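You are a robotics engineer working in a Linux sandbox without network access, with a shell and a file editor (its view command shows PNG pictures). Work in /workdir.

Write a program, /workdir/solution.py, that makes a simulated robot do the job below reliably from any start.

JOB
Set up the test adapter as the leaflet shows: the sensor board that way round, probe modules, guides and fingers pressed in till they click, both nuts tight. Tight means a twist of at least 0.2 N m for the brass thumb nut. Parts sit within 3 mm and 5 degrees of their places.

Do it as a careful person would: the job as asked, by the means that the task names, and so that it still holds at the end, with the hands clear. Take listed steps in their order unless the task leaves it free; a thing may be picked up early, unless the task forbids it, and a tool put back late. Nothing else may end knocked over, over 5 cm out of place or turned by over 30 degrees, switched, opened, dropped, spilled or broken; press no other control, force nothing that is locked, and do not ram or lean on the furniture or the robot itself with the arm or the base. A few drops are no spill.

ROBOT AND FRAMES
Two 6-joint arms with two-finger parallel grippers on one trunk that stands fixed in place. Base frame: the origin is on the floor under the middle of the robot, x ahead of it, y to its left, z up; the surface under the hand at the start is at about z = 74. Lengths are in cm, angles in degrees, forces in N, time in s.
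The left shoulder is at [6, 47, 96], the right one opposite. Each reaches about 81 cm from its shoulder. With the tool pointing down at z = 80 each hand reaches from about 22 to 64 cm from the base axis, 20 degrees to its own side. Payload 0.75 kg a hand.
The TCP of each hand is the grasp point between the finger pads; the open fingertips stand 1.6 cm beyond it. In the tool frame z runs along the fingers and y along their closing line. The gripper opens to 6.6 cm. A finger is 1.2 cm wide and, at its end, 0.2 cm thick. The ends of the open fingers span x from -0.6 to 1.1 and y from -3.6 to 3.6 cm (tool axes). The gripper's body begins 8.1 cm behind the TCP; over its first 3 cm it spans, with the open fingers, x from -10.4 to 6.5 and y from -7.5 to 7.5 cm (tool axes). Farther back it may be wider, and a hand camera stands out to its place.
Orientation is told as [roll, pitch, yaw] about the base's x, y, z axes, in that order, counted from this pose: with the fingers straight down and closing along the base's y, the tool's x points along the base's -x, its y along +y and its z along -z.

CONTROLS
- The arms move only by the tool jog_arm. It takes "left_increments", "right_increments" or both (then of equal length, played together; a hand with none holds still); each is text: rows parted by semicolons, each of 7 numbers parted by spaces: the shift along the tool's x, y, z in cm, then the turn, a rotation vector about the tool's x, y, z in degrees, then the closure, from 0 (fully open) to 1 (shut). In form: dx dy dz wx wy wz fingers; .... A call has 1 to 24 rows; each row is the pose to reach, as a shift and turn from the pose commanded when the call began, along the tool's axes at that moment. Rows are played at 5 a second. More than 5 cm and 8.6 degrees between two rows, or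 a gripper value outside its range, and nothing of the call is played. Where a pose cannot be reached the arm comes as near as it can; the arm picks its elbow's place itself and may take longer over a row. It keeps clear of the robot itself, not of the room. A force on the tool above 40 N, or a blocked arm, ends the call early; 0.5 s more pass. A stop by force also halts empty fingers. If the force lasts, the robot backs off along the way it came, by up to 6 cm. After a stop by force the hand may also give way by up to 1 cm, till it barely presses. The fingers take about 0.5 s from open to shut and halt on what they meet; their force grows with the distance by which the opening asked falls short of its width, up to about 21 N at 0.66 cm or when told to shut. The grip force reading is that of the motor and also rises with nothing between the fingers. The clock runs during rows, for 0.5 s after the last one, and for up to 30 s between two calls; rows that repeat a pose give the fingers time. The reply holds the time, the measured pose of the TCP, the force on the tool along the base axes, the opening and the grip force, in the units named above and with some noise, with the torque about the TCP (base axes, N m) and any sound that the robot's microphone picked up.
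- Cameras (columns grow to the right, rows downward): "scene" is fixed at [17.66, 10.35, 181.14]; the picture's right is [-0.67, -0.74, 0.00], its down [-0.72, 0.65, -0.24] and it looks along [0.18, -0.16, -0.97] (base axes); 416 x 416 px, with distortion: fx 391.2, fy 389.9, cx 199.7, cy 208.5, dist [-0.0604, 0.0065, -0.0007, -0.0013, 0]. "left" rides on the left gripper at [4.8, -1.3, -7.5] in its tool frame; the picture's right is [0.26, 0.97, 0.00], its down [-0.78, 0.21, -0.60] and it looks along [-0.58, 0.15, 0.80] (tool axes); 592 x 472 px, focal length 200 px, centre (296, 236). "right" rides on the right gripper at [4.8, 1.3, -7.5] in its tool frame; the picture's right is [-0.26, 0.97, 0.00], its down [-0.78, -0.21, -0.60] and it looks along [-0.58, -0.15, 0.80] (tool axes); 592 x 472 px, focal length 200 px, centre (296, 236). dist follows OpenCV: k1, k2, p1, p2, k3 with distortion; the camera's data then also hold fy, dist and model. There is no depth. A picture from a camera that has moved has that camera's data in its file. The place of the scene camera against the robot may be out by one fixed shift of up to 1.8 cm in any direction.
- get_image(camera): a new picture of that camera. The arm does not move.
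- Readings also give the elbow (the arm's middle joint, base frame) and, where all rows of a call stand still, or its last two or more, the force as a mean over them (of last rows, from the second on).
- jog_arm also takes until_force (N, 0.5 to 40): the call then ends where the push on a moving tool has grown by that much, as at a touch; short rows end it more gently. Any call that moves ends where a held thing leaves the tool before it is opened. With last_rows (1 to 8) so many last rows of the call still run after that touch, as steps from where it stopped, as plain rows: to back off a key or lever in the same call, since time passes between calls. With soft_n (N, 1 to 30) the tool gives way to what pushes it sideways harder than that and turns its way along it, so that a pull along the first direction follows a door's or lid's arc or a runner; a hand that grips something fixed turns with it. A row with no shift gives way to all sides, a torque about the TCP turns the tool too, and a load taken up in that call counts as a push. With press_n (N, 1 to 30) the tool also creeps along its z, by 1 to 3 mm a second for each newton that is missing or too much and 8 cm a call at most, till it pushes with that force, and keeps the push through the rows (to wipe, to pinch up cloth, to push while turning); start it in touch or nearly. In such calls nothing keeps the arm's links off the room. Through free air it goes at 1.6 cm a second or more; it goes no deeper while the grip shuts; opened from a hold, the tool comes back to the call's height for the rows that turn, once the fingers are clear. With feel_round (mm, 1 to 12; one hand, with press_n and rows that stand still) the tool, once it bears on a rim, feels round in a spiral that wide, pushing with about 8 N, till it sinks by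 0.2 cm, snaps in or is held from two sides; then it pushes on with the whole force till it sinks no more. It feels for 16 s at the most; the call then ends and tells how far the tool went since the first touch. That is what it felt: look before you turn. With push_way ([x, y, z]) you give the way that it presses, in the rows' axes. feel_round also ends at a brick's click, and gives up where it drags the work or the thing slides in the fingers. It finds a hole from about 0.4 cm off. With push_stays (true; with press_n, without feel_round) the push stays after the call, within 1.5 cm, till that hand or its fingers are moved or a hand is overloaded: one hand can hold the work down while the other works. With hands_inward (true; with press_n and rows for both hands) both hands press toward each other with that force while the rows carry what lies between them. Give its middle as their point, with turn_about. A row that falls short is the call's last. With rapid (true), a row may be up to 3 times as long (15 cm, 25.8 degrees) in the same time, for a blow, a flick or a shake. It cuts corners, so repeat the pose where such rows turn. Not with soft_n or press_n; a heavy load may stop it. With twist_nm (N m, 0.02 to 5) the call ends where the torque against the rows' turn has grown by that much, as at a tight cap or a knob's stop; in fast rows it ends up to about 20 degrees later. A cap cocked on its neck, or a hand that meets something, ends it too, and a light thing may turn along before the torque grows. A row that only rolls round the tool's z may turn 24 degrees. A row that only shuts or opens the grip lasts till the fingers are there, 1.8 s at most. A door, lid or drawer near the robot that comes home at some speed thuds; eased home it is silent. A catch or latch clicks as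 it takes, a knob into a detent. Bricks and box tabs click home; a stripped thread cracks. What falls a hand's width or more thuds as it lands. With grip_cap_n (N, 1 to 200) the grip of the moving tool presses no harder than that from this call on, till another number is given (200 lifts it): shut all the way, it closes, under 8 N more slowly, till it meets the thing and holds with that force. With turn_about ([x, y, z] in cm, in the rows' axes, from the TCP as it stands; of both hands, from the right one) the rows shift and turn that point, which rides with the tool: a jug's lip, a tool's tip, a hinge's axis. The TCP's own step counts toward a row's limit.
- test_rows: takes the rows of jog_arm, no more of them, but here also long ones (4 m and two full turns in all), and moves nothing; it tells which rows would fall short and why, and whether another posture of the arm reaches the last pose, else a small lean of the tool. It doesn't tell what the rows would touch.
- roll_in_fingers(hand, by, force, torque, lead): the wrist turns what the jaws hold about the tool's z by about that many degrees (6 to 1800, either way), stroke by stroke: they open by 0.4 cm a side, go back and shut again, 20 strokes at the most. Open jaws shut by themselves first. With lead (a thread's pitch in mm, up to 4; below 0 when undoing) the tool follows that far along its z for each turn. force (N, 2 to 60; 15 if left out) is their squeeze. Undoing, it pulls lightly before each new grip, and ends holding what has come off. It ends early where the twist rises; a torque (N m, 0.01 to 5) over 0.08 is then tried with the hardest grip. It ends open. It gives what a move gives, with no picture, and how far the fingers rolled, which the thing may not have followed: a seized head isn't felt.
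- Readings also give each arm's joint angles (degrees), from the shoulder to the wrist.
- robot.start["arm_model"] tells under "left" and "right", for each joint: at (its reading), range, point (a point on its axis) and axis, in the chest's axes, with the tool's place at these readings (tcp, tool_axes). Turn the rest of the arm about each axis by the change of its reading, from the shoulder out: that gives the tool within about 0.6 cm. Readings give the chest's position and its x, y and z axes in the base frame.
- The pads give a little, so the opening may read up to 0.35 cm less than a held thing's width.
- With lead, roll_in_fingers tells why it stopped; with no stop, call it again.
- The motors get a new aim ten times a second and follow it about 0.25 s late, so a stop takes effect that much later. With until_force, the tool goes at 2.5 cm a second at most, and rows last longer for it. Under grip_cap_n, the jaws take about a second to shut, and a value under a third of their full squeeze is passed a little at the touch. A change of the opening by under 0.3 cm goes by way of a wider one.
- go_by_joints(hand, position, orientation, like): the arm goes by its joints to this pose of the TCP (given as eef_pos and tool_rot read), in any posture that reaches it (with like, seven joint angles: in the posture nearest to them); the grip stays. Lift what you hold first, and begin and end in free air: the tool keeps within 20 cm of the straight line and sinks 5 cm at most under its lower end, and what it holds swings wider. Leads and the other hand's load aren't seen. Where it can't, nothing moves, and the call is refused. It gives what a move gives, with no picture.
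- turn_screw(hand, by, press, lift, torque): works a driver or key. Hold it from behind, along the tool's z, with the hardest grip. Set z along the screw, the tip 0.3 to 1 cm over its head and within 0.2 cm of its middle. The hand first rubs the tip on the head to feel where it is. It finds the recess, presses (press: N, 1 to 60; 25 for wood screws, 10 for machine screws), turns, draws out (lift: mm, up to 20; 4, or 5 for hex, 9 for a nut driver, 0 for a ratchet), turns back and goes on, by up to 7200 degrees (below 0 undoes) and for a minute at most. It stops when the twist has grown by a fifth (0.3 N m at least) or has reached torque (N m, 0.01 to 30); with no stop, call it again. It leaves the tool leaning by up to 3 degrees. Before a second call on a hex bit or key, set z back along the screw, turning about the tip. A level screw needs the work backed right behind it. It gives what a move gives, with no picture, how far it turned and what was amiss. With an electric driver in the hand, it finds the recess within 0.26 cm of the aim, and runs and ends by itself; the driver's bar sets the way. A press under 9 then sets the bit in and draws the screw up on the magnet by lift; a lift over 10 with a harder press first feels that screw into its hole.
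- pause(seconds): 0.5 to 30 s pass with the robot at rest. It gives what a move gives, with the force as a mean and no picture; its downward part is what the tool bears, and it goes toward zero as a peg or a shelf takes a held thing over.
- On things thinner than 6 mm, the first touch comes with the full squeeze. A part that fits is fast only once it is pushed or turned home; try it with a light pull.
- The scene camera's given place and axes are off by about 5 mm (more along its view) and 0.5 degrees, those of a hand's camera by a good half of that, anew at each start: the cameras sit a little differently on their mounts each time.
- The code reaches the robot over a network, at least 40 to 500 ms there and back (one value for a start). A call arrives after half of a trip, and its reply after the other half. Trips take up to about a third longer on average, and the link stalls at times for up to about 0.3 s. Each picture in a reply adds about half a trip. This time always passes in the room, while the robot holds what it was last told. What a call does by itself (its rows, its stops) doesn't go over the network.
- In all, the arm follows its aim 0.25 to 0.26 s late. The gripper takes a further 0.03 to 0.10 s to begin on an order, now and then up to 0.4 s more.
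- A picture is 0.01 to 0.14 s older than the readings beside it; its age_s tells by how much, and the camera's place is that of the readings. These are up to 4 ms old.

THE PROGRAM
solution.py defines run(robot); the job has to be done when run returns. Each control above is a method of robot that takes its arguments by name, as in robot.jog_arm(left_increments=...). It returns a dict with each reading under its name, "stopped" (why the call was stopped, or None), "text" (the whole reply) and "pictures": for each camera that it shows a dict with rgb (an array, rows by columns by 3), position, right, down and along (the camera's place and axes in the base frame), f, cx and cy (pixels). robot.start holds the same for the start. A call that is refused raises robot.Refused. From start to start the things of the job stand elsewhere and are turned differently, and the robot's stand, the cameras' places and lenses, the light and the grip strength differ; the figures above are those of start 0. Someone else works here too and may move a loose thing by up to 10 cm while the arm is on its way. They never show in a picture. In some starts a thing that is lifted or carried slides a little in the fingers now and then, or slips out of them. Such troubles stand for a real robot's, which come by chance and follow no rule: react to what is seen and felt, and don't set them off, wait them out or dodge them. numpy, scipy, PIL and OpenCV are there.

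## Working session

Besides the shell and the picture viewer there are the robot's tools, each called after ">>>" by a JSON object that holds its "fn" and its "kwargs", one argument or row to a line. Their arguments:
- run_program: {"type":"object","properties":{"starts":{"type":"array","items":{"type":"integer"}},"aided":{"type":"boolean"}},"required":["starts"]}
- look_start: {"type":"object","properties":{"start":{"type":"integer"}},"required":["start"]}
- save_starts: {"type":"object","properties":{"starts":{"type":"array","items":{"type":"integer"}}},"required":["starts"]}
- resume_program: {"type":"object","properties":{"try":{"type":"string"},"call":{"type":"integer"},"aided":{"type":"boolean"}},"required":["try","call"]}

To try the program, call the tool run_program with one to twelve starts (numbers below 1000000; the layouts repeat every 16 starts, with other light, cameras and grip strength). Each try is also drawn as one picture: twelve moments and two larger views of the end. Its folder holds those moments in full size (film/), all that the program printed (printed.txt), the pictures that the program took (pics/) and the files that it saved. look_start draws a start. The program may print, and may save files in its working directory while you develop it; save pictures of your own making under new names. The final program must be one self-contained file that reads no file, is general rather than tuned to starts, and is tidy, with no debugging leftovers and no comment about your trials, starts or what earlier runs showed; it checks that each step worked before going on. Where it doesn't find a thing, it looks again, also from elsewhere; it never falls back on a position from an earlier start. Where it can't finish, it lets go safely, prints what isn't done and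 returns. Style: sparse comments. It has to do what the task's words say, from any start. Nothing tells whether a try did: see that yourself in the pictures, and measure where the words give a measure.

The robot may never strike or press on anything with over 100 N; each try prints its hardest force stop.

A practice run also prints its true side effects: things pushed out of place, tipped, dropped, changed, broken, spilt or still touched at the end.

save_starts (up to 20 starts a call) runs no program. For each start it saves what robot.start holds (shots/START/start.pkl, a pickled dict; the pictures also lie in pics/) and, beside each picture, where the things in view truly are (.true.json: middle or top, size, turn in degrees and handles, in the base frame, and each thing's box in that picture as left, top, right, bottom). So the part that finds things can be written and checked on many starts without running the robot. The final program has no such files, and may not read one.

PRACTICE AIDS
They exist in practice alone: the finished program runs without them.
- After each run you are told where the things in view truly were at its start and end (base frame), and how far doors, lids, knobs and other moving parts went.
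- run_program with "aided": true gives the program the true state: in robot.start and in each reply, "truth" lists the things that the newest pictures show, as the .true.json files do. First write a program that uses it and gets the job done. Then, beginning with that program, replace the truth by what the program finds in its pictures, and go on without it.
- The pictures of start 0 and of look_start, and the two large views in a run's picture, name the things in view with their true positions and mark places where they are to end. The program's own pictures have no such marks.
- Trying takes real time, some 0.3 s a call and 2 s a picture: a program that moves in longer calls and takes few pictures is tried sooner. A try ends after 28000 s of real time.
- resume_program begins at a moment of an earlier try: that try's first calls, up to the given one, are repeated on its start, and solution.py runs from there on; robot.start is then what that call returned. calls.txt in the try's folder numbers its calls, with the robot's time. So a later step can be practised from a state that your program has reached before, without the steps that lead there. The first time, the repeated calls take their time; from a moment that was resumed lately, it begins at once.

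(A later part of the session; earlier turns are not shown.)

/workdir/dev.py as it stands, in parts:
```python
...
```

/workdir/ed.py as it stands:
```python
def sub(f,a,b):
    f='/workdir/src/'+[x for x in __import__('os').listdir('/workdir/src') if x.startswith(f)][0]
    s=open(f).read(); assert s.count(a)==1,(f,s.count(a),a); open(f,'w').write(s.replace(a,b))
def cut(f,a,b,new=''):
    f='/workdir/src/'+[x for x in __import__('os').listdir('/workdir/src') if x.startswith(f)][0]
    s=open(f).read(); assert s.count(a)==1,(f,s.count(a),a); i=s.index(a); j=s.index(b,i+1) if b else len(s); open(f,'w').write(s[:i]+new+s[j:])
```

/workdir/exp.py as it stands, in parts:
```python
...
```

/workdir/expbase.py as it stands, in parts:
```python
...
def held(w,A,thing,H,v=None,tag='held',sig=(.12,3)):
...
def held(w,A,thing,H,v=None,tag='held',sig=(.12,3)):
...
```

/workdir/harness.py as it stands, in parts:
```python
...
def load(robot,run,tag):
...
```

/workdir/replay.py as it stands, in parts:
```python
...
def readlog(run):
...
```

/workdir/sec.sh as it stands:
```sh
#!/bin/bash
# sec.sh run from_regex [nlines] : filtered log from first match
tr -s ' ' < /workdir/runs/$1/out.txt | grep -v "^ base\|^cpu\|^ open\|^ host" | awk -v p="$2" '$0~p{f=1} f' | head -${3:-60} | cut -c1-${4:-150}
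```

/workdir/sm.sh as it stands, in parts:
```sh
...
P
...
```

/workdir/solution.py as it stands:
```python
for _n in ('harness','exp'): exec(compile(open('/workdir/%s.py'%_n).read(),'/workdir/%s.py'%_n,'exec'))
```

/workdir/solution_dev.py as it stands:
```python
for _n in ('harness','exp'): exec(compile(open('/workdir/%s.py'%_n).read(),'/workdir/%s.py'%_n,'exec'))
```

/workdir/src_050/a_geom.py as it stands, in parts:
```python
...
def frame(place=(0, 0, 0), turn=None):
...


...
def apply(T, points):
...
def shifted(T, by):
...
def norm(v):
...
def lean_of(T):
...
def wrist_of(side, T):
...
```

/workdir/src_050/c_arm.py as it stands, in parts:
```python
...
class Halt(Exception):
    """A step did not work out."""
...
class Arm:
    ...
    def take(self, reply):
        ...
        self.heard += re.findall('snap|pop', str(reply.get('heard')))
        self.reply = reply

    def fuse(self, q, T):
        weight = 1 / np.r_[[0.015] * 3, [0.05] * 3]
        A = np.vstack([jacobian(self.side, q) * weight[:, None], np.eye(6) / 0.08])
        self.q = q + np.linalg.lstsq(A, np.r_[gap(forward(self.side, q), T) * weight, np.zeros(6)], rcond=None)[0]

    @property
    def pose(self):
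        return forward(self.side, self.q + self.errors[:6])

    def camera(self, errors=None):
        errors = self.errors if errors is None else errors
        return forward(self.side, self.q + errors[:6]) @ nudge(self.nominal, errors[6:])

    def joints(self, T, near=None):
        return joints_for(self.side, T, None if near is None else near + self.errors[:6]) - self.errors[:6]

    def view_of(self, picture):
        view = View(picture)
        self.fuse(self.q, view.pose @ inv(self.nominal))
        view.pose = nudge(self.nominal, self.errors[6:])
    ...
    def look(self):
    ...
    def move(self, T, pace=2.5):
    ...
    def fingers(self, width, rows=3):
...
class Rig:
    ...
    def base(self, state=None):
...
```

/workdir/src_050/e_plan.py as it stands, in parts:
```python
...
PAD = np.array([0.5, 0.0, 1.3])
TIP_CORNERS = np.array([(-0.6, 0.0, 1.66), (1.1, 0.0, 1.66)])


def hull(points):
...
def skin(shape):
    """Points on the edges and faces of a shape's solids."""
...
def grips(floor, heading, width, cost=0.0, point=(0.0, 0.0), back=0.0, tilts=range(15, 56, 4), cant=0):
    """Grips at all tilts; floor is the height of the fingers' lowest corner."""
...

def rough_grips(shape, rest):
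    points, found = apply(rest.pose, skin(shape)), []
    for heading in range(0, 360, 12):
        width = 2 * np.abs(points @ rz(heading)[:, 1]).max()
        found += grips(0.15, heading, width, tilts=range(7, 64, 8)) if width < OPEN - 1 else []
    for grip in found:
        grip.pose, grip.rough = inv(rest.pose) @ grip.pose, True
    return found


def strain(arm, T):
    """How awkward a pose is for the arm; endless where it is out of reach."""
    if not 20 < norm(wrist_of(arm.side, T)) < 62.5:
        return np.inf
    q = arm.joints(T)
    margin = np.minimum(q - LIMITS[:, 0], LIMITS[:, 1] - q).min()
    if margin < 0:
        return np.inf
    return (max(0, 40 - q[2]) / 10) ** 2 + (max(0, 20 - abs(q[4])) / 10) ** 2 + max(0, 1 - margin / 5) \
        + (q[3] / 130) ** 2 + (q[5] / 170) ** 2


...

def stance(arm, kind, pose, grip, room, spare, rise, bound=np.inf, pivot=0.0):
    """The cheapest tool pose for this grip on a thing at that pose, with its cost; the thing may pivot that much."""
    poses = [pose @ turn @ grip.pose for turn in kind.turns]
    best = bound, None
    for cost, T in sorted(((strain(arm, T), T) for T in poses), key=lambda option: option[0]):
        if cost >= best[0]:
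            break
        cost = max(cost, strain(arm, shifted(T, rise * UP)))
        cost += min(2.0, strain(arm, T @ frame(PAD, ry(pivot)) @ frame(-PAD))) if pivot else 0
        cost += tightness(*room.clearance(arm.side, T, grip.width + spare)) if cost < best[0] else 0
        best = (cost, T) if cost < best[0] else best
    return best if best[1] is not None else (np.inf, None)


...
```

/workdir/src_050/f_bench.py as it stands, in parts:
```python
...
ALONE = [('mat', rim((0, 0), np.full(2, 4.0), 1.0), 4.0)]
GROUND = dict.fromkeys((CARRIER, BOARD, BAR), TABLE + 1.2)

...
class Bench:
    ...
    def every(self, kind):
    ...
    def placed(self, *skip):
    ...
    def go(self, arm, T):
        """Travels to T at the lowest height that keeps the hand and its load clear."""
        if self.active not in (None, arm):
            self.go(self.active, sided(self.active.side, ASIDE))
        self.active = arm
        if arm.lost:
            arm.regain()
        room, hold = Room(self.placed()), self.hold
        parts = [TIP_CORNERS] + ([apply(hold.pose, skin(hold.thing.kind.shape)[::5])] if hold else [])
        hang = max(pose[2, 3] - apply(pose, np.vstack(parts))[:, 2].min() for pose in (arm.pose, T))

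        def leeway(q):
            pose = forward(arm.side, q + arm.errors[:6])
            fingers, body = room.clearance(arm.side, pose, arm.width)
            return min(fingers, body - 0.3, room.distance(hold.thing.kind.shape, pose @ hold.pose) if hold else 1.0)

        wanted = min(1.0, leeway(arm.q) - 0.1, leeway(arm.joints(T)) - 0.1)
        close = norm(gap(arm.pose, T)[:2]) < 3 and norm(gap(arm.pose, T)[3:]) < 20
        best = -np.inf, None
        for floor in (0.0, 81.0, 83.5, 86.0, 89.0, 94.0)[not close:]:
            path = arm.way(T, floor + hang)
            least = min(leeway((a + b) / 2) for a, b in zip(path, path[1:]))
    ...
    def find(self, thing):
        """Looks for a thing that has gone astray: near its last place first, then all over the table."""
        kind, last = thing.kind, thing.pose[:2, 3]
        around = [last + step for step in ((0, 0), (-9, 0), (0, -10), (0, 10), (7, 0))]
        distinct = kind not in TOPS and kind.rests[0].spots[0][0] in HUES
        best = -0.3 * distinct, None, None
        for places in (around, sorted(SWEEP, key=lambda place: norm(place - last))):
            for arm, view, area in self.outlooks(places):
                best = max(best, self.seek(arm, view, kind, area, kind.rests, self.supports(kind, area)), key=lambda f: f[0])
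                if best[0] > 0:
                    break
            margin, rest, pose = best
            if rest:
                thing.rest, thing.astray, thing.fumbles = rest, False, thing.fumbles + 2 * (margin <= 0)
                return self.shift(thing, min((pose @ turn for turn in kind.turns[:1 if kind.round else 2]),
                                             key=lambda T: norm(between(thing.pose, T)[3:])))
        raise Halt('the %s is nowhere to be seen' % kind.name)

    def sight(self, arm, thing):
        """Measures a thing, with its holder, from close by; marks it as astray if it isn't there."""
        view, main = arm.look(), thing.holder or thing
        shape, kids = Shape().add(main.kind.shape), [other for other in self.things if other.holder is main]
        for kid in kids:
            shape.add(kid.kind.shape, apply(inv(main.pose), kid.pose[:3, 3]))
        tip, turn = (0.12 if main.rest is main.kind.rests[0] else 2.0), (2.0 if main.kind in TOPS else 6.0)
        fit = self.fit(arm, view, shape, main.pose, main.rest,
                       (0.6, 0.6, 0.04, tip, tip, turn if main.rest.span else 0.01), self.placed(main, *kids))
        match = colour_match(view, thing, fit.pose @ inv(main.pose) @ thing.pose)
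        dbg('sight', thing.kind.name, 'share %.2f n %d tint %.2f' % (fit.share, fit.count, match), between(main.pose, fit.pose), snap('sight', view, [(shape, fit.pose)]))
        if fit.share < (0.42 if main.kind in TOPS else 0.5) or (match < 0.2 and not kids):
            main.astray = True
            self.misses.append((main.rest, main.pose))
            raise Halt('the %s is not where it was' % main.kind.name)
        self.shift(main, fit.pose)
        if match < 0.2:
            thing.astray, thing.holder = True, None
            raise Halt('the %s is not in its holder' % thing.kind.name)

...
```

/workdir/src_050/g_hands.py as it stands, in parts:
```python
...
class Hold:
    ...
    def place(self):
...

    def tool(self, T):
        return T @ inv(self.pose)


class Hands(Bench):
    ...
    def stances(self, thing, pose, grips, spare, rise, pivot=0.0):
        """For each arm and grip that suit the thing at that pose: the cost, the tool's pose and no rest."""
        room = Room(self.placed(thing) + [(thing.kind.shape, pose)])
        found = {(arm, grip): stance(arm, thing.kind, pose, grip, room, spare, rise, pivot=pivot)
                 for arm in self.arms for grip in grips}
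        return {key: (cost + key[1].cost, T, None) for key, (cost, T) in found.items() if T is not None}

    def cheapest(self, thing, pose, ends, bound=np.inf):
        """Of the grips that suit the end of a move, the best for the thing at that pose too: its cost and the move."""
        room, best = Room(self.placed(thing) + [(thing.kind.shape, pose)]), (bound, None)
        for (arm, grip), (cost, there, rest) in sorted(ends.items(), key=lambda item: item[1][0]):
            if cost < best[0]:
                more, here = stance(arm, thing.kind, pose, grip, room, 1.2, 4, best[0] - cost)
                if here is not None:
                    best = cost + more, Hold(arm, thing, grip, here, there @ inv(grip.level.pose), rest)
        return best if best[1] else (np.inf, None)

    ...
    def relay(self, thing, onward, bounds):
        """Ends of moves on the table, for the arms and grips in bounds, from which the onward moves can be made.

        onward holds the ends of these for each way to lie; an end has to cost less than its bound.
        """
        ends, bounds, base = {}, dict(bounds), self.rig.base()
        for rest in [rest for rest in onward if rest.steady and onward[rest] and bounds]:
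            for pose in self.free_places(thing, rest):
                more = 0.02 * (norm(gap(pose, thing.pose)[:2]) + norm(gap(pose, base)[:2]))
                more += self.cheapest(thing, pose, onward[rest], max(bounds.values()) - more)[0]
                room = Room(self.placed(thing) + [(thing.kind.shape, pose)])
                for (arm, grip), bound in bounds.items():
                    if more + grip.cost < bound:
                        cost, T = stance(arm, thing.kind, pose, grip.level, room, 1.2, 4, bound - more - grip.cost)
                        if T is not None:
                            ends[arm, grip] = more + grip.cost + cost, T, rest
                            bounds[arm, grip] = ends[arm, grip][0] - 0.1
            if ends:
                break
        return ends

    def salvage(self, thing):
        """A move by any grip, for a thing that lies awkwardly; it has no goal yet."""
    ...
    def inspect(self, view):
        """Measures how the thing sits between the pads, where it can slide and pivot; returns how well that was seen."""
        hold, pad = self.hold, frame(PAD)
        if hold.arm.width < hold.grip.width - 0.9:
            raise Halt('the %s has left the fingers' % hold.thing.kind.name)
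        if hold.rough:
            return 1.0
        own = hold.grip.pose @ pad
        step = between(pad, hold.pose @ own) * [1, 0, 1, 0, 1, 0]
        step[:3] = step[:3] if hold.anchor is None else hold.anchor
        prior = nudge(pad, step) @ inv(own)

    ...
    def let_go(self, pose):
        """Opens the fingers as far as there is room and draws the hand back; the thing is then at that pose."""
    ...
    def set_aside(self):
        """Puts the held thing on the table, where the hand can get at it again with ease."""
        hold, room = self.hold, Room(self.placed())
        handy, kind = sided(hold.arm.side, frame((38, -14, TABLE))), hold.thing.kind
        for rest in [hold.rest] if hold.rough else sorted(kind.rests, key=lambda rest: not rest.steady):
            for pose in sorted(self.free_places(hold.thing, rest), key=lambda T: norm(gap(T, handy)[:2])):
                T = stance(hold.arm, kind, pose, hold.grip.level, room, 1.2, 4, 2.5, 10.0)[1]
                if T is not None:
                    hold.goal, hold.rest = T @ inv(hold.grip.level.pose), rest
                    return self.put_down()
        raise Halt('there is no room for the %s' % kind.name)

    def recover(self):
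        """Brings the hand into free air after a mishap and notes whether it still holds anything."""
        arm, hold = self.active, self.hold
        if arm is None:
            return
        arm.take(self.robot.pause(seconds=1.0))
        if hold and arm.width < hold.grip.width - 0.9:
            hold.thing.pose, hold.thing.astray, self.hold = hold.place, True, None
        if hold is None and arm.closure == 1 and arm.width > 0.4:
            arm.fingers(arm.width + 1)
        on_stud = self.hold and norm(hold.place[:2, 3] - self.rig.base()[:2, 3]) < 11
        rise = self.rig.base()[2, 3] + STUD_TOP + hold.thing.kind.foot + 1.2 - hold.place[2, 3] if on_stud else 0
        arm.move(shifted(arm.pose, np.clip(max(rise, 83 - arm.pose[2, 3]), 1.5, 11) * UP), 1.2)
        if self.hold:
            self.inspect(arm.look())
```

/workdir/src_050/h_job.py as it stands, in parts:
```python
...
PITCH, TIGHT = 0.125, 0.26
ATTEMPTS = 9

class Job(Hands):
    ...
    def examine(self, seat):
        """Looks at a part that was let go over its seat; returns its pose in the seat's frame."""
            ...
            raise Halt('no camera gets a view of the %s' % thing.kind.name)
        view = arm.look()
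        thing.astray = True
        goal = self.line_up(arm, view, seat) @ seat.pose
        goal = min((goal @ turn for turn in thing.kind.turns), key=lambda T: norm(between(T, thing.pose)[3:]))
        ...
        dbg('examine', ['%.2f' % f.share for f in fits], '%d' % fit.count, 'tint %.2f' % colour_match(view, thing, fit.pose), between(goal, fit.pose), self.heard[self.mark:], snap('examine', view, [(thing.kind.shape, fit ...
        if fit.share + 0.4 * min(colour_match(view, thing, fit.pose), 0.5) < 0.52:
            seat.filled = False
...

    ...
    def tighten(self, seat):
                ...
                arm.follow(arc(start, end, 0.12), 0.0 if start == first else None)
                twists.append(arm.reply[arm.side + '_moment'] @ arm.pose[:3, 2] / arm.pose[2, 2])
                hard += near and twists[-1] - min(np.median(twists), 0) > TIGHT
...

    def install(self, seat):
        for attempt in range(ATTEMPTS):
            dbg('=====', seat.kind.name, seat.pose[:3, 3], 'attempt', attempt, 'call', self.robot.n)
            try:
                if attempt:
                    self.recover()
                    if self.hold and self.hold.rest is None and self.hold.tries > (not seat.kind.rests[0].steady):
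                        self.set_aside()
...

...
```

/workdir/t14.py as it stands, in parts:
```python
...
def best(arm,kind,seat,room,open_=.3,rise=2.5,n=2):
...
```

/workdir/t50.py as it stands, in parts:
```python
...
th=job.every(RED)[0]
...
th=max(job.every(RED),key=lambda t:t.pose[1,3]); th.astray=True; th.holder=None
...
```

```bash
cd /workdir; cat > e14.py <<'E'
from ed import *
cut('e_plan','def rough_grips','def strain','''def rough_grips(shape, rest):
    """Grips from all sides and at all heights, on a thing that lies in that way."""
    points, found = apply(rest.pose, skin(shape)), []
    for floor in np.arange(0.15, max(points[:, 2].max() - 1.0, 0.2), 1.3):
        for heading in range(0, 360, 12):
            width = 2 * np.abs(points[points[:, 2] > floor] @ rz(heading)[:, 1]).max()
            for cant in (0, -14, 14) if width < OPEN - 1 else ():
                found += grips(floor + abs(cant) * (1 + width / 2) / 55, heading, width, floor, tilts=range(7, 64, 8), cant=cant)
    for grip in found:
        grip.pose, grip.rough, grip.level = inv(rest.pose) @ grip.pose, True, grip
    return found


''')
sub('e_plan','''    if not 20 < norm(wrist_of(arm.side, T)) < 62.5:
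''','''    if not 20 < norm(wrist_of(arm.side, T)) < 62.5 or np.hypot(*apply(T, HEELS)[:, :2].T).min() < TRUNK:
''')
sub('e_plan','''TIP_CORNERS = np.array([(-0.6, 0.0, 1.66), (1.1, 0.0, 1.66)])
''','''TIP_CORNERS = np.array([(-0.6, 0.0, 1.66), (1.1, 0.0, 1.66)])
HEELS, TRUNK = np.array([(-11.5, 0.0, -13.7), (0.0, 0.0, -HAND)]), 20.5
''')
sub('e_plan','def stance(arm, kind, pose, grip,','def stance(arm, turns, pose, grip,')
sub('e_plan','for turn in kind.turns]\n    best','for turn in turns]\n    best')
sub('g_hands','''stance(arm, thing.kind, pose, grip, room, spare, rise, pivot=pivot)
''','''stance(arm, thing.kind.turns[:1 if grip.rough else None], pose, grip, room, spare, rise, pivot=pivot)
''')
sub('g_hands','stance(arm, thing.kind, pose, grip, room, 1.2','stance(arm, thing.kind.turns, pose, grip, room, 1.2')
sub('g_hands','stance(arm, thing.kind, pose, grip.level','stance(arm, thing.kind.turns, pose, grip.level')
sub('g_hands','stance(hold.arm, kind, pose,','stance(hold.arm, kind.turns, pose,')
# loss of a thin grip
sub('g_hands','''    def tool(self, T):
        return T @ inv(self.pose)
''','''    @property
    def empty(self):
        return self.arm.width < max(self.grip.width - 0.9, 0.2)

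    def tool(self, T):
        return T @ inv(self.pose)
''')
sub('g_hands','if hold.arm.width < hold.grip.width - 0.9:','if hold.empty:')
cut('g_hands','    def recover','','''    def recover(self):
        """Brings the hand into free air after a mishap; returns whether it has lost or given up what it held."""
        arm, hold = self.active, self.hold
        if arm is None:
            return False
        arm.take(self.robot.pause(seconds=1.0))
        if hold and hold.empty:
            hold.thing.pose, hold.thing.astray, self.hold = hold.place, True, None
        if hold is None and arm.closure == 1 and arm.width > 0.4:
            arm.fingers(arm.width + 1)
        on_stud = self.hold and norm(hold.place[:2, 3] - self.rig.base()[:2, 3]) < 11
        rise = self.rig.base()[2, 3] + STUD_TOP + hold.thing.kind.foot + 1.2 - hold.place[2, 3] if on_stud else 0
        try:
            arm.move(shifted(arm.pose, np.clip(max(rise, 83 - arm.pose[2, 3]), 1.5, 11) * UP), 1.2)
        except Halt:
            if self.hold is None:
                raise
            hold.thing.astray = True
            self.let_go(hold.place)
        if self.hold:
            self.inspect(arm.look())
        return self.hold is not hold
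''')
# fallen plates
sub('f_bench','''self.placed())
            merit = score''','''self.placed())
            if kind in TOPS and len(levels) > 1:
                tipped = fit
                for scale in (1.0, 0.6):
                    tipped = self.fit(arm, view, kind.shape, tipped.pose, rest, scale * TIPPED, self.placed())
                fit = tipped if tipped.share > fit.share + 0.07 else fit
            merit = score''')
sub('f_bench','''GROUND = dict''','''TIPPED = np.array([0.6, 0.6, 1.0, 7.0, 12.0, 4.0])
GROUND = dict''')
sub('f_bench','''        fit = self.fit(arm, view, shape, main.pose, main.rest,
                       (0.6, 0.6, 0.04, tip, tip, turn if main.rest.span else 0.01), self.placed(main, *kids))
''','''        own = 0.6, 0.6, 0.04, tip, tip, turn if main.rest.span else 0.01
        own = 0.6 * TIPPED if main.kind in TOPS and lean_of(main.pose) > 1.5 else own
        fit = self.fit(arm, view, shape, main.pose, main.rest, own, self.placed(main, *kids))
''')
sub('f_bench','''        best = -0.3 * distinct, None, None
''','''        best, sure = (-0.3 * distinct, None, None), 0.0 if distinct or kind in TOPS else 0.24
''')
sub('f_bench','''                if best[0] > 0:
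                    break
            margin, rest, pose = best
            if rest:
''','''                if best[0] > sure:
                    break
            margin, rest, pose = best
            if rest and (distinct or margin > sure or places is not around):
''')
sub('h_job','''        view = arm.look()
        thing.astray = True
''','''        view, least, thing.astray = arm.look(), 0.72 if thing.astray else 0.52, True
''')
sub('h_job','0.5) < 0.52:','0.5) < least:')
sub('h_job','''    def install(self, seat):
        for attempt''','''    def install(self, seat):
        self.mark = len(self.heard)
        for attempt''')
sub('h_job','''                    self.recover()
                    if self.hold and''','''                    if self.recover():  # a part that got away over its seat may have fallen into place
                        seat.filled = norm(gap(self.rig.base() @ seat.pose, seat.thing.pose)[:2]) < 2.5
                    if self.hold and''')
sub('h_job','''                twists.append(''','''                if arm.width < 1.8:
                    raise Halt('the fingers miss the nut')
                twists.append(''')
sub('h_job','ATTEMPTS = 9','ATTEMPTS = 12')
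E
python3 e14.py; cat >> t50.py <<'E'
import time; t0=time.time()
try: job.salvage(th)
except Halt as e: print(e)
print(time.time()-t0)
job,seats=load(None,'050_start40','s16'); th=[t for t in job.every(WHITE_PIN)][0]; th.holder=None; th.rest=WHITE_PIN.rests[2]
th.pose=frame((64.15,-14.32,74))@th.rest.pose; print(job.rig.base()[:3,3]); t0=time.time()
try: h=job.salvage(th); print(h.source[:3,3],h.grip.cant)
except Halt as e: print(e)
print(time.time()-t0)
E
python3 t50.py | grep -v cand | cut -c1-200 | tail -22
```

```text
  spot 2.11 (1, array([ 67.1 , -16.35,  74.74]))
[]
True 108 31 2.90 0.4 [-0.95 -0.62]
True 120 31 3.19 1.1 [-0.58  0.15]
True 120 39 3.19 0.2 [-0.89 -0.08]
True 120 31 3.19 0.0 [-0.27 -0.83]
True 120 39 3.19 0.1 [-0.55  0.04]
True 120 47 3.19 0.7 [-0.85  0.24]
True 120 47 3.19 0.7 [-0.87 -0.59]
True 132 39 3.60 1.1 [-0.43 -0.67]
True 132 23 3.60 1.3 [-0.12 -0.56]
True 132 31 3.60 0.1 [-0.08  0.37]
True 132 39 3.60 0.3 [-0.27 -0.59]
True 132 47 3.60 0.6 [-0.41 -0.98]
True 144 31 3.85 0.7 [-0.42 -0.41]
True 144 39 3.85 0.5 [-0.65 -0.95]
salvage right 132 31 3.5979019036557207
0.24248552322387695
[58.14 -4.14 76.19]
salvage right 252 39 0.5325916491252863
[ 64.02 -14.73  78.73] 0
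1.6940345764160156
```

```bash
cd /workdir; printf 'def run(robot): drive(robot)\n' > exp.py; cp solution_dev.py solution.py
```

```text
(no output)
```

>>> {"fn": "run_program", "kwargs": {
  "starts": [32,33,35,37],
  "aided": true
}}

```text
start 32: the program ran to its end; ended at 1922 s after 1036 calls; force stops 0; side effects: none; picture: runs/051_start32/film.png
truly, at the start (base frame, cm): white board carrier middle [38.7, 26.1, 75.8], turned -106.0 degrees; green sensor board middle [47.1, 23.7, 76.0], turned -106.0 degrees; brown bridge bar middle [54.7, 21.5, 75.7], turned -106.0 degrees; short black sleeve middle [43.7, -11.7, 74.9], turned -129.0 degrees; tall silver sleeve middle [43.5, -0.1, 75.5], turned -101.0 degrees; short black sleeve middle [50.0, 2.5, 74.9], turned -61.0 degrees; tall silver sleeve middle [39.8, -7.6, 75.5], turned -73.0 degrees; red probe module middle [46.1, -18.8, 76.1], turned -107.0 degrees; blue probe module middle [43.3, -28.0, 76.1], turned -107.0 degrees; yellow probe module middle [51.6, -20.5, 76.1], turned -107.0 degrees; yellow probe module middle [50.2, -25.1, 76.1], turned -107.0 degrees; red probe module middle [44.7, -23.4, 76.1], turned -107.0 degrees; blue probe module middle [41.9, -32.6, 76.1], turned -107.0 degrees; black board guide middle [48.9, -29.7, 75.7], turned -107.0 degrees; brass thumb nut middle [62.6, -40.3, 74.7], turned -94.0 degrees; black board guide middle [47.5, -34.3, 75.7], turned -107.0 degrees
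truly, at the end (base frame, cm): white board carrier middle [58.5, -4.2, 78.6], turned -90.0 degrees; green sensor board middle [58.5, -4.2, 79.6], turned -90.0 degrees; brown bridge bar middle [58.5, -4.3, 82.3], turned -90.0 degrees; tall silver sleeve middle [58.5, 5.4, 80.3], turned -103.0 degrees; black board guide middle [58.5, 2.7, 79.3], turned -91.0 degrees; brass thumb nut middle [58.5, -13.7, 83.5], turned -108.0 degrees; black board guide middle [58.5, -11.0, 79.3], turned -89.0 degrees; brass thumb nut middle [58.5, 5.3, 83.5], turned -143.0 degrees; white pressure finger middle [58.5, -0.1, 81.6], turned -73.0 degrees; white pressure finger middle [58.5, -8.5, 81.6], turned -91.0 degrees; orange pressure finger middle [58.5, -4.3, 82.4], turned -99.0 degrees; deep black tote middle [21.0, -86.9, 95.9], turned -90.0 degrees
guide: the guide does not sit right
tall sleeve: the tall sleeve is not where it was
bar: the bar is not where it was

start 33: the program ran to its end; ended at 2014 s after 991 calls; force stops 0; side effects: none; picture: runs/051_start33/film.png
truly, at the start (base frame, cm): white board carrier middle [42.4, 26.4, 75.8], turned -72.0 degrees; green sensor board middle [50.8, 29.2, 76.0], turned -72.0 degrees; brown bridge bar middle [58.3, 31.7, 75.7], turned -72.0 degrees; short black sleeve middle [43.1, -0.3, 74.9], turned -94.0 degrees; tall silver sleeve middle [44.1, 4.3, 75.5], turned -103.0 degrees; short black sleeve middle [49.7, -2.2, 74.9], turned -84.0 degrees; tall silver sleeve middle [43.5, -12.8, 75.5], turned -51.0 degrees; red probe module middle [48.3, -26.5, 76.1], turned -124.0 degrees; blue probe module middle [42.9, -34.4, 76.1], turned -124.0 degrees; yellow probe module middle [53.1, -29.7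, 76.1], turned -124.0 degrees; yellow probe module middle [50.4, -33.7, 76.1], turned -124.0 degrees; red probe module middle [45.6, -30.4, 76.1], turned -124.0 degrees; blue probe module middle [40.2, -38.3, 76.1], turned -124.0 degrees; black board guide middle [47.7, -37.7, 75.7], turned -124.0 degrees; brass thumb nut middle [64.0, -37.1, 74.7], turned -87.0 degrees; black board guide middle [45.0, -41.6, 75.7], turned -124.0 degrees
truly, at the end (base frame, cm): white board carrier middle [58.5, -4.2, 78.6], turned 90.0 degrees; green sensor board middle [58.5, -4.1, 79.6], turned -90.0 degrees; brown bridge bar middle [58.5, -4.2, 82.3], turned 90.0 degrees; tall silver sleeve middle [58.5, 5.3, 80.3], turned -105.0 degrees; black board guide middle [58.5, 2.7, 79.3], turned -90.0 degrees; brass thumb nut middle [58.5, 5.3, 83.5], turned -136.0 degrees; black board guide middle [58.5, -11.0, 79.3], turned -89.0 degrees; brass thumb nut middle [58.5, -13.7, 83.5], turned -112.0 degrees; white pressure finger middle [58.5, 0.0, 81.6], turned -64.0 degrees; white pressure finger middle [58.5, -8.4, 81.6], turned -72.0 degrees; orange pressure finger middle [58.5, -4.2, 82.4], turned -72.0 degrees; deep black tote middle [21.0, -86.9, 95.9], turned -90.0 degrees; parts holder middle [46.8, -33.9, 74.6], turned -123.0 degrees

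start 35: the program ran to its end; ended at 2334 s after 1010 calls; force stops 0; side effects: none; picture: runs/051_start35/film.png
truly, at the start (base frame, cm): white board carrier middle [47.9, 32.5, 75.8], turned -107.0 degrees; green sensor board middle [56.3, 29.9, 76.0], turned -107.0 degrees; brown bridge bar middle [63.9, 27.6, 75.7], turned -107.0 degrees; short black sleeve middle [42.8, -10.3, 74.9], turned -90.0 degrees; tall silver sleeve middle [50.6, -0.1, 75.5], turned -89.0 degrees; short black sleeve middle [44.1, -3.5, 74.9], turned -127.0 degrees; tall silver sleeve middle [39.4, -6.0, 75.5], turned -61.0 degrees; red probe module middle [45.5, -27.3, 76.1], turned -94.0 degrees; blue probe module middle [44.8, -36.9, 76.1], turned -94.0 degrees; yellow probe module middle [51.2, -27.7, 76.1], turned -94.0 degrees; yellow probe module middle [50.9, -32.5, 76.1], turned -94.0 degrees; red probe module middle [45.1, -32.1, 76.1], turned -94.0 degrees; blue probe module middle [44.4, -41.6, 76.1], turned -94.0 degrees; black board guide middle [50.6, -37.3, 75.7], turned -94.0 degrees; brass thumb nut middle [70.6, -35.9, 74.7], turned -65.0 degrees; black board guide middle [50.2, -42.0, 75.7], turned -94.0 degrees
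truly, at the end (base frame, cm): white board carrier middle [58.6, -4.3, 78.6], turned -90.0 degrees; green sensor board middle [58.6, -4.3, 79.6], turned -90.0 degrees; brown bridge bar middle [58.5, -4.3, 82.3], turned 90.0 degrees; tall silver sleeve middle [58.5, 5.3, 80.3], turned -90.0 degrees; black board guide middle [58.6, 2.6, 79.3], turned -91.0 degrees; brass thumb nut middle [58.5, 5.3, 83.5], turned -97.0 degrees; brass thumb nut middle [58.5, -13.7, 83.5], turned -64.0 degrees; white pressure finger middle [58.5, -0.1, 81.6], turned -62.0 degrees; white pressure finger middle [58.5, -8.5, 81.6], turned -54.0 degrees; orange pressure finger middle [58.5, -4.3, 82.3], turned -39.0 degrees; deep black tote middle [21.0, -86.9, 95.9], turned -90.0 degrees; parts holder middle [47.6, -35.0, 74.6], turned -94.0 degrees
red probe module: the red probe module has left the fingers
red probe module: the red probe module is not on its seat
yellow probe module: the yellow probe module has left the fingers
yellow probe module: the yellow probe module is not on its seat

start 37: the program ran to its end; ended at 1825 s after 898 calls; force stops 0; side effects: none; picture: runs/051_start37/film.png
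truly, at the start (base frame, cm): white board carrier middle [42.9, 24.2, 75.8], turned -97.0 degrees; green sensor board middle [51.7, 23.2, 76.0], turned -97.0 degrees; brown bridge bar middle [59.5, 22.2, 75.7], turned -97.0 degrees; short black sleeve middle [49.5, 0.9, 74.9], turned -66.0 degrees; tall silver sleeve middle [51.5, 9.3, 75.5], turned -123.0 degrees; short black sleeve middle [45.2, -0.1, 74.9], turned -88.0 degrees; tall silver sleeve middle [46.7, -13.0, 75.5], turned -58.0 degrees; red probe module middle [43.8, -21.7, 76.1], turned -119.0 degrees; blue probe module middle [39.1, -30.1, 76.1], turned -119.0 degrees; yellow probe module middle [48.9, -24.5, 76.1], turned -119.0 degrees; yellow probe module middle [46.5, -28.7, 76.1], turned -119.0 degrees; red probe module middle [41.5, -25.9, 76.1], turned -119.0 degrees; blue probe module middle [36.8, -34.3, 76.1], turned -119.0 degrees; black board guide middle [44.2, -32.9, 75.7], turned -119.0 degrees; brass thumb nut middle [67.5, -37.2, 74.7], turned -120.0 degrees; black board guide middle [41.8, -37.1, 75.7], turned -119.0 degrees
truly, at the end (base frame, cm): white board carrier middle [58.5, -4.2, 78.6], turned -90.0 degrees; green sensor board middle [58.5, -4.2, 79.6], turned -90.0 degrees; brown bridge bar middle [58.5, -4.3, 82.3], turned -90.0 degrees; tall silver sleeve middle [58.6, 5.3, 80.3], turned -122.0 degrees; black board guide middle [58.5, 2.6, 79.3], turned -90.0 degrees; brass thumb nut middle [58.5, 5.3, 83.5], turned 140.0 degrees; brass thumb nut middle [58.5, -13.7, 83.5], turned -64.0 degrees; white pressure finger middle [58.5, -0.1, 81.6], turned -90.0 degrees; white pressure finger middle [58.5, -8.5, 81.6], turned -77.0 degrees; orange pressure finger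 middle [58.5, -4.3, 82.4], turned -41.0 degrees; deep black tote middle [21.0, -86.9, 95.9], turned -90.0 degrees; parts holder middle [42.6, -29.7, 74.6], turned -118.0 degrees
```

```bash
cd /workdir; ./sm.sh 051 | cut -c1-1500; for s in 32 33 35 37; do grep -c "heard: snap\|snap" runs/051_start$s/out.txt; done; ./sec.sh 051_start32 "===== guide" 90 170 | grep -v "^ cand\|^go\|hover" | head -64
```

```text
#### runs/051_start32
| redpro@47. | blupro@77. | yelpro@115. | yelpro@144. | redpro@171. | blupro@200. | shosle@227. | shosle@254. | car@280. l | gui@318. LOOSE P P P <the guide does not sit right> | gui@411(retry). LOOSE !pop | secgui@453 P | secgui@469 P | gui@484 S. | senboa@527. | talsle@546 <the tall sleeve is not where it was> | talsle@551(retry). | talsle@587. | bar@611 S <the bar is not where it was> | bar@635(retry). l | nut@672. | nut@782. | whifin@956. | orafin@983. | whifin@1009. END calls 1036 
#### runs/051_start33
| redpro@27. LOOSE | blupro@66. LOOSE | yelpro@111.. | yelpro@152. | redpro@186. | blupro@213. | shosle@243. | shosle@273. | car@299. l | gui@333. | gui@359 S. | senboa@404. !pop | secgui@432 P | talsle@443. | talsle@469. | bar@493 S. l | nut@537. | nut@681... | whifin@866. LOOSE P | orafin@927. | whifin@960. END calls 991 
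#### runs/051_start35
| redpro@26 <the red probe module has left the fingers> | redpro@42(retry) <the red probe module is not on its seat> | redpro@45(retry) SALV S. | blupro@129. | yelpro@162 <the yellow probe module has left the fingers> | yelpro@173(retry) <the yellow probe module is not on its seat> | yelpro@176(retry) S S. | yelpro@252. | redpro@278. | blupro@307. | shosle@338. | shosle@368.. | car@405. l | gui@434. | gui@461 S. | senboa@500. | talsle@528. | talsle@553. | bar@583 S. l | nut@636. | nut@743. | whifin@916. | orafin@946. | whifin@983. END calls 1010 
#### runs/051_start37
| redpro@29. | blupro@56. | yelpro@96. | yelpro@125. | redpro@156. | blupro@187. | shosle@220. | shosle@258. | car@288. l | gui@319. | gui@352 S. | senboa@401. P | talsle@450. | talsle@475. | bar@502. l | nut@531. | nut@651. | whifin@812. | orafin@841. | whifin@869. END calls 898 
22
23
22
22
===== guide [ 0. -6.83 2.6 ] attempt 0 call 318
plan guide direct 2.62 ('right', 69.6, 27)
sight guide share 0.86 n 176 tint 1.00 [ 0.05 -0.07 0.02 0.02 -0.05 0.36] #75
grip 3.24 of 3.39 [ 0.12 -0.06 0.04 -0.23 -0.39 -0.24]
 held 0.77 0.77 n 49 [-0.11 0. 0.09 0.28 -1.31 0.62] 3.24 #76
 held 0.69 0.69 n 44 [-0.11 0. 0.09 0.29 -1.67 0.61] 3.24 #77
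land (0, 0) [-0.06 -0.07 0.02] 3.0 [-0.23 0.23 0.08]
 push 4 0 [-0.05 -0.07 -0.08] 5.4
 push 7 0 [-0.06 -0.05 -0.15] 5.5
 push 6 4 [-0.04 -0.03 -0.47] 5.1
 held 0.84 0.84 n 42 [-0.09 0. 0.09 0. -0.34 0.01] 3.24 #78
 seen [-0.02 -0.04 -0.47] lean 1.8
 bear 4 0 [ 0.04 0.06 -0.03] [-7.7, -3.6, 5.0]
 bear 7 0 [ 0.02 0.05 -0.03] [2.8, 2.0, 10.4]
 bear 10 0 [ 0.03 0.05 -0.03] [-3.5, -2.6, 12.5]
 bear 10 -5 [ 0.01 0.04 -0.03] [4.3, 3.8, 13.8]
 bear 13 0 [ 0.05 0.05 -0.03] [-5.2, -3.0, 15.3]
 bear 13 5 [ 0.1 0.08 -0.06] [-10.3, -6.8, 16.7]
 bear 13 -4 [ 0.06 0.05 -0.05] [4.5, 2.4, 17.5]
 bear 16 0 [ 0.05 0.03 -0.03] [0.1, -0.3, 20.7]
 bear 16 7 [ 0.08 0.05 -0.04] [-6.8, -4.7, 18.8]
 bear 16 -5 [ 0.01 0.02 -0.04] [16.2, 9.9, 21.2]
 loosen [ 0.05 0.04 0.07 -1.52 0.86 0.89]
 bear 4 0 [0.01 0.01 0.01] [-1.7, -0.2, 7.9]
 bear 7 0 [0.01 0.01 0.01] [-9.6, -4.7, 10.8]
 bear 10 0 [0.01 0. 0.01] [1.5, 0.5, 15.9]
 bear 10 -5 [-0.05 -0.04 0.03] [4.8, 2.7, 15.4]
 bear 13 0 [-0.04 -0.04 0.03] [-2.4, -1.9, 18.5]
 bear 13 5 [ 0.07 0.03 -0.01] [-1.4, -1.3, 18.5]
 bear 13 -4 [0.06 0.02 0. ] [0.4, 2.3, 18.6]
 bear 16 0 [0.06 0.01 0. ] [-5.1, -3.4, 19.6]
 bear 16 7 [ 0.09 0.03 -0.02] [-0.7, -0.4, 20.7]
 bear 16 -5 [0.06 0.01 0.01] [13.4, 8.2, 21.7]
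 bear 20 0 [ 0.05 -0. 0. ] [4.8, 4.0, 24.2]
 bear 20 -6 [ 0.02 -0.02 0. ] [3.3, 2.8, 26.3]
 release 4.49 4.48
examine ['0.80', '0.87', '0.62', '0.67', '0.49', '0.49', '0.66', '0.73'] 21 tint 1.00 [ 0. 0.01 0.04 0.1 -0.55 0.68] [] #79
press right 1.26 -15 31
 widen higher -0.48752518318700805 1.2411916128893503
examine ['0.72', '0.75', '0.65', '0.65', '0.48', '0.43', '0.64', '0.54'] 29 tint 1.00 [ 0.01 -0.01 0.02 -0.93 1.12 0.32] [] #80
 touch [ 0. -0.01 0.08 -0.13 0.3 -0.19] [1.7, 2.2, 3.5]
 bear 4 0 [-0.04 -0.03 -0.16] [-1.5, -1.9, 6.1]
 bear 7 0 [-0.05 -0.05 -0.17] [1.3, 1.8, 9.2]
 bear 10 0 [-0.03 -0.06 -0.19] [-2.8, -3.6, 12.5]
examine ['0.70', '0.74', '0.58', '0.57', '0.45', '0.41', '0.55', '0.54'] 26 tint 1.00 [ 0.01 -0.01 0.02 -0.97 1.1 0.33] [] #81
press right 1.02 -15 31
examine ['0.72', '0.76', '0.62', '0.68', '0.49', '0.44', '0.65', '0.57'] 29 tint 1.00 [ 0. -0.01 0.02 -1. 0.32 0.59] [] #82
 touch [ 0.05 -0.09 -0.07 0.26 0.06 0.04] [-0.7, -1.4, 4.1]
 bear 4 0 [ 0.02 -0.02 -0.03] [5.4, 4.2, 7.8]
 bear 7 0 [ 0.01 -0.03 -0.04] [-7.8, -8.2, 11.1]
 bear 10 0 [ 0. -0.04 -0.04] [3.4, 1.2, 13.4]
examine ['0.71', '0.75', '0.57', '0.58', '0.45', '0.34', '0.56', '0.52'] 27 tint 1.00 [ 0.01 -0.01 0.02 -1.1 1.45 0.51] [] #83
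press right 1.01 -15 31
examine ['0.72', '0.76', '0.67', '0.67', '0.47', '0.38', '0.63', '0.51'] 30 tint 1.00 [ 0.01 -0.01 0.02 -1.21 1.5 0.39] [] #84
 touch [ 0.02 -0.06 -0.04 0.27 0.13 -0.15] [-0.8, -0.2, 3.9]
 bear 4 0 [ 0.02 -0.02 -0.02] [-7.5, -7.6, 7.7]
 bear 7 0 [ 0.01 -0.03 -0.04] [-8.8, -8.8, 10.1]
 bear 10 0 [ 0.01 -0.04 -0.04] [0.0, 0.1, 14.4]
 widen higher 0.22349519897428616 1.5781435989742862
examine ['0.69', '0.73', '0.52', '0.65', '0.44', '0.41', '0.54', '0.58'] 21 tint 1.00 [ 0.01 -0.01 0.02 0.44 1.28 0.17] [] #85
HALT the guide does not sit right
===== guide [ 0. -6.83 2.6 ] attempt 1 call 411
plan guide direct 2.74 ('right', 90, 39)
sight guide share 0.91 n 26 tint 0.54 [ 0. 0. 0.02 0. -0. 2.56] #86
```

```bash
cd /workdir; for s in 32 33 35 37; do echo == $s; grep "=====\|<<.*\(snap\|pop\)" runs/051_start$s/out.txt | sed -E 's/===== (.*) \[.*call ([0-9]+)/|\1@\2/; s/ *<< ([0-9]+).*heard: ([a-z, ]*).*/\2\1/' | tr '\n' ' '; echo; done;  ./sec.sh 051_start32 "===== guide.*attempt 1" 110 170 | grep -v "^ cand\|^go\|hover" | head -64
```

```text
== 32
|red probe module@47 snap73 |blue probe module@77 snap111 |yellow probe module@115 snap140 |yellow probe module@144 snap167 |red probe module@171 snap196 |blue probe module@200 snap223 |short sleeve@227 |short sleeve@254 |carrier@280 |guide@318 |guide@411 pop447 snap449 |secure guide@453 |secure guide@469 |guide@484 snap522 |sensor board@527 |tall sleeve@546 |tall sleeve@551 |tall sleeve@587 |bar@611 |bar@635 |nut@672 |nut@782 |white finger@956 snap979 |orange finger@983 snap1005 |white finger@1009 snap1028 
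== 33
|red probe module@27 snap62 |blue probe module@66 snap106 |yellow probe module@111 snap148 |yellow probe module@152 snap182 |red probe module@186 snap209 |blue probe module@213 snap239 |short sleeve@243 |short sleeve@273 |carrier@299 |guide@333 snap354 |guide@359 snap400 |sensor board@404 pop427 |secure guide@432 snap439 |tall sleeve@443 |tall sleeve@469 |bar@493 |nut@537 |nut@681 |white finger@866 snap923 |orange finger@927 snap956 |white finger@960 snap984 
== 35
|red probe module@26 |red probe module@42 |red probe module@45 snap125 |blue probe module@129 snap158 |yellow probe module@162 |yellow probe module@173 |yellow probe module@176 snap248 |yellow probe module@252 snap274 |red probe module@278 snap303 |blue probe module@307 snap334 |short sleeve@338 |short sleeve@368 |carrier@405 |guide@434 snap457 |guide@461 snap496 |sensor board@500 |tall sleeve@528 |tall sleeve@553 |bar@583 |nut@636 |nut@743 |white finger@916 snap942 |orange finger@946 snap979 |white finger@983 snap1003 
== 37
|red probe module@29 snap52 |blue probe module@56 snap92 |yellow probe module@96 snap121 |yellow probe module@125 snap152 |red probe module@156 snap183 |blue probe module@187 snap216 |short sleeve@220 |short sleeve@258 |carrier@288 |guide@319 snap347 |guide@352 snap396 |sensor board@401 |tall sleeve@450 |tall sleeve@475 |bar@502 |nut@531 |nut@651 |white finger@812 snap837 |orange finger@841 snap865 |white finger@869 snap891 
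===== guide [ 0. -6.83 2.6 ] attempt 1 call 411
plan guide direct 2.74 ('right', 90, 39)
sight guide share 0.91 n 26 tint 0.54 [ 0. 0. 0.02 0. -0. 2.56] #86
grip 3.06 of 3.20 [ 0. 0.02 -0.06 0.25 0.22 -0.17]
 held 0.64 0.64 n 25 [-0.08 -0. -0.11 0.01 0.18 -0.02] 3.06 #87
 held 0.72 0.72 n 25 [-0.08 -0.01 -0.12 0.01 0.77 -0.03] 3.1 #88
land (0, 0) [-0.04 0.1 -0.11] 1.5 [ 0.02 -0.13 0.85]
 push 4 0 [-0.02 0.07 -0.47] 5.8
 held 0.85 0.85 n 23 [-0.08 -0.01 -0.11 0.01 1.24 -0.02] 3.1 #89
 seen [-0.02 -0.02 -0.6 ] lean 0.7
 bear 4 0 [0. 0.08 0.03] [-1.6, -1.1, 8.1]
 bear 7 0 [0.02 0.08 0.02] [-9.2, -3.9, 13.0]
 bear 10 0 [-0. 0.06 0.02] [6.9, 2.3, 14.6]
 bear 10 -5 [-0.04 0.04 0.03] [15.1, 8.4, 14.7]
 bear 13 0 [-0.02 0.05 0.02] [0.5, 1.3, 18.6]
 bear 13 5 [0.06 0.09 0.01] [-13.0, -7.4, 19.5]
 bear 13 -4 [0.03 0.04 0.03] [12.9, 7.1, 17.0]
 bear 16 0 [0.03 0.04 0.02] [-0.5, -0.1, 21.5]
 bear 16 7 [ 0.08 0.07 -0.01] [2.2, -1.2, 20.5]
 bear 16 -5 [0. 0.05 0.03] [16.7, 8.6, 20.9]
 loosen [ 0.02 0.06 0. -0.63 -0.07 0.86]
 << 447 jog_arm None heard: pop
 bear 4 0 [ 0. -0.01 -0. ] [-2.8, -1.0, 7.3]
 << 449 jog_arm None heard: snap
 bear 7 0 [ 0.03 -0. -0.02] [-7.5, -3.0, 12.8]
 release 4.60 4.51
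examine ['0.94', '0.93', '0.74', '0.70', '0.48', '0.49', '0.77', '0.58'] 25 tint 0.62 [ 0.01 0.01 0. 0.15 -0.23 0.84] ['pop', 'snap'] #90
===== secure guide [ 0. -6.83 2.6 ] attempt 0 call 453
press right 1.27 -15 31
 widen higher -0.40548646014431466 1.6823304940420143
examine ['0.73', '0.75', '0.66', '0.65', '0.47', '0.43', '0.65', '0.54'] 33 tint 1.00 [ 0.02 -0.02 0.02 -1.27 1.28 0.5 ] [] #91
 touch [ 0.13 -0.06 -0.05 -0.06 0.03 -0.3 ] [2.3, 1.8, 2.7]
 bear 4 0 [ 0.04 -0.01 -0.05] [0.2, 0.2, 7.5]
 bear 7 0 [ 0. -0.03 -0.05] [-6.6, -6.4, 10.4]
 bear 10 0 [ 0. -0.05 -0.06] [0.8, 1.2, 13.7]
 widen higher 0.22033570131375102 1.574984101313751
===== secure guide [ 0. -6.83 2.6 ] attempt 0 call 469
press right 1.27 -15 31
examine ['0.73', '0.77', '0.63', '0.69', '0.49', '0.42', '0.65', '0.56'] 30 tint 1.00 [ 0. -0.01 0.02 -1.06 0.5 0.43] [] #92
 touch [ 0.1 -0.01 -0.07 0.04 -0.13 -0.23] [-0.1, 1.0, 2.4]
 bear 4 0 [-0. -0.02 -0.03] [-0.2, 0.0, 7.2]
 bear 7 0 [ 0.04 -0.02 -0.04] [-8.9, -8.5, 11.0]
 bear 10 0 [ 0.03 -0.03 -0.05] [-0.6, 1.3, 13.9]
 widen higher 0.223267705725245 1.5824619057252451
CHECKPOINT s9 call 484 t 764.9
===== guide [0. 6.83 2.6 ] attempt 0 call 484
plan guide direct 8.56 ('right', 69.6, 51)
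 staged 0 right 0 15 0 [ 46.6 -10. 74.6] 30
sight guide share 0.88 n 137 tint 1.00 [0.03 0.05 0. 0. 0.04 0.34] #93
grip 1.06 of 1.20 [ 0.06 0.01 -0.05 0.33 -0.35 -0.25]
 held 0.58 0.58 n 25 [-0. 0. -0.04 0.01 -0.01 -0. ] 1.06 #94
 held 0.63 0.63 n 28 [-0.03 -0. -0.04 0.01 1.09 0. ] 1.06 #95
put [-0.09 -0.02 -0.06 -0.22 0.19 -0.04] [-0.5, -0.6, 5.5]
 release 2.60 2.62
plan guide direct 2.47 ('left', -69.6, 43)
sight guide share 0.63 n 39 tint 1.00 [ 0.07 -0.12 0.02 0. -0.01 0.98] #96
grip 3.22 of 3.39 [ 0.14 -0.01 0.1 -0.61 0.24 0.15]
 held 0.47 0.47 n 29 [ 0.09 -0.01 -0.05 -0.26 -0.24 -0.28] 3.22 #97
 held 0.49 0.49 n 26 [ 0.1 -0.01 -0.04 -0.12 -1.38 -0.14] 3.22 #98
land (0, 0) [ 0.08 -0.02 -0.02] 3.1 [-0.11 -0.04 0.08]
 << 522 jog_arm None heard: snap
 push 4 0 [-0.11 -0.04 -0.48] 4.3
 held 0.57 0.57 n 21 [ 0.11 -0.01 -0.04 -0.16 -1.4 -0.18] 3.22 #99
 seen [ 0.01 -0.02 -0.56] lean 0.3
```

```bash
cd /workdir; python3 - <<'E'
import replay,glob
for d in sorted(glob.glob('runs/04[1-6]*')+glob.glob('runs/05*')):
    try: L=replay.readlog(d[5:])
    except Exception: continue
    o=[(n,name,r.get('heard')) for n,(name,kw,r) in enumerate(L) if name!='jog_arm' and ('heard' in r.get('text','') or r.get('heard'))]
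    if o: print(d,o)
L=replay.readlog('051_start32')
print([(k,v if k not in('pictures','truth') else '') for k,v in L[435][2].items()] if L[435][0]=='get_image' else [ (n,L[n][0]) for n in range(425,440)])
for n in range(425,440):
    if L[n][0]=='get_image': print(n,list(L[n][2].keys()),L[n][2]['text'][:200])
E
```

```text
[(425, 'get_image'), (426, 'jog_arm'), (427, 'jog_arm'), (428, 'jog_arm'), (429, 'jog_arm'), (430, 'jog_arm'), (431, 'jog_arm'), (432, 'jog_arm'), (433, 'jog_arm'), (434, 'get_image'), (435, 'jog_arm'), (436, 'jog_arm'), (437, 'jog_arm'), (438, 'jog_arm'), (439, 'jog_arm')]
425 ['stopped', 'text', 'taken', 'truth', 'pictures'] taken
434 ['stopped', 'text', 'taken', 'truth', 'pictures'] taken
```

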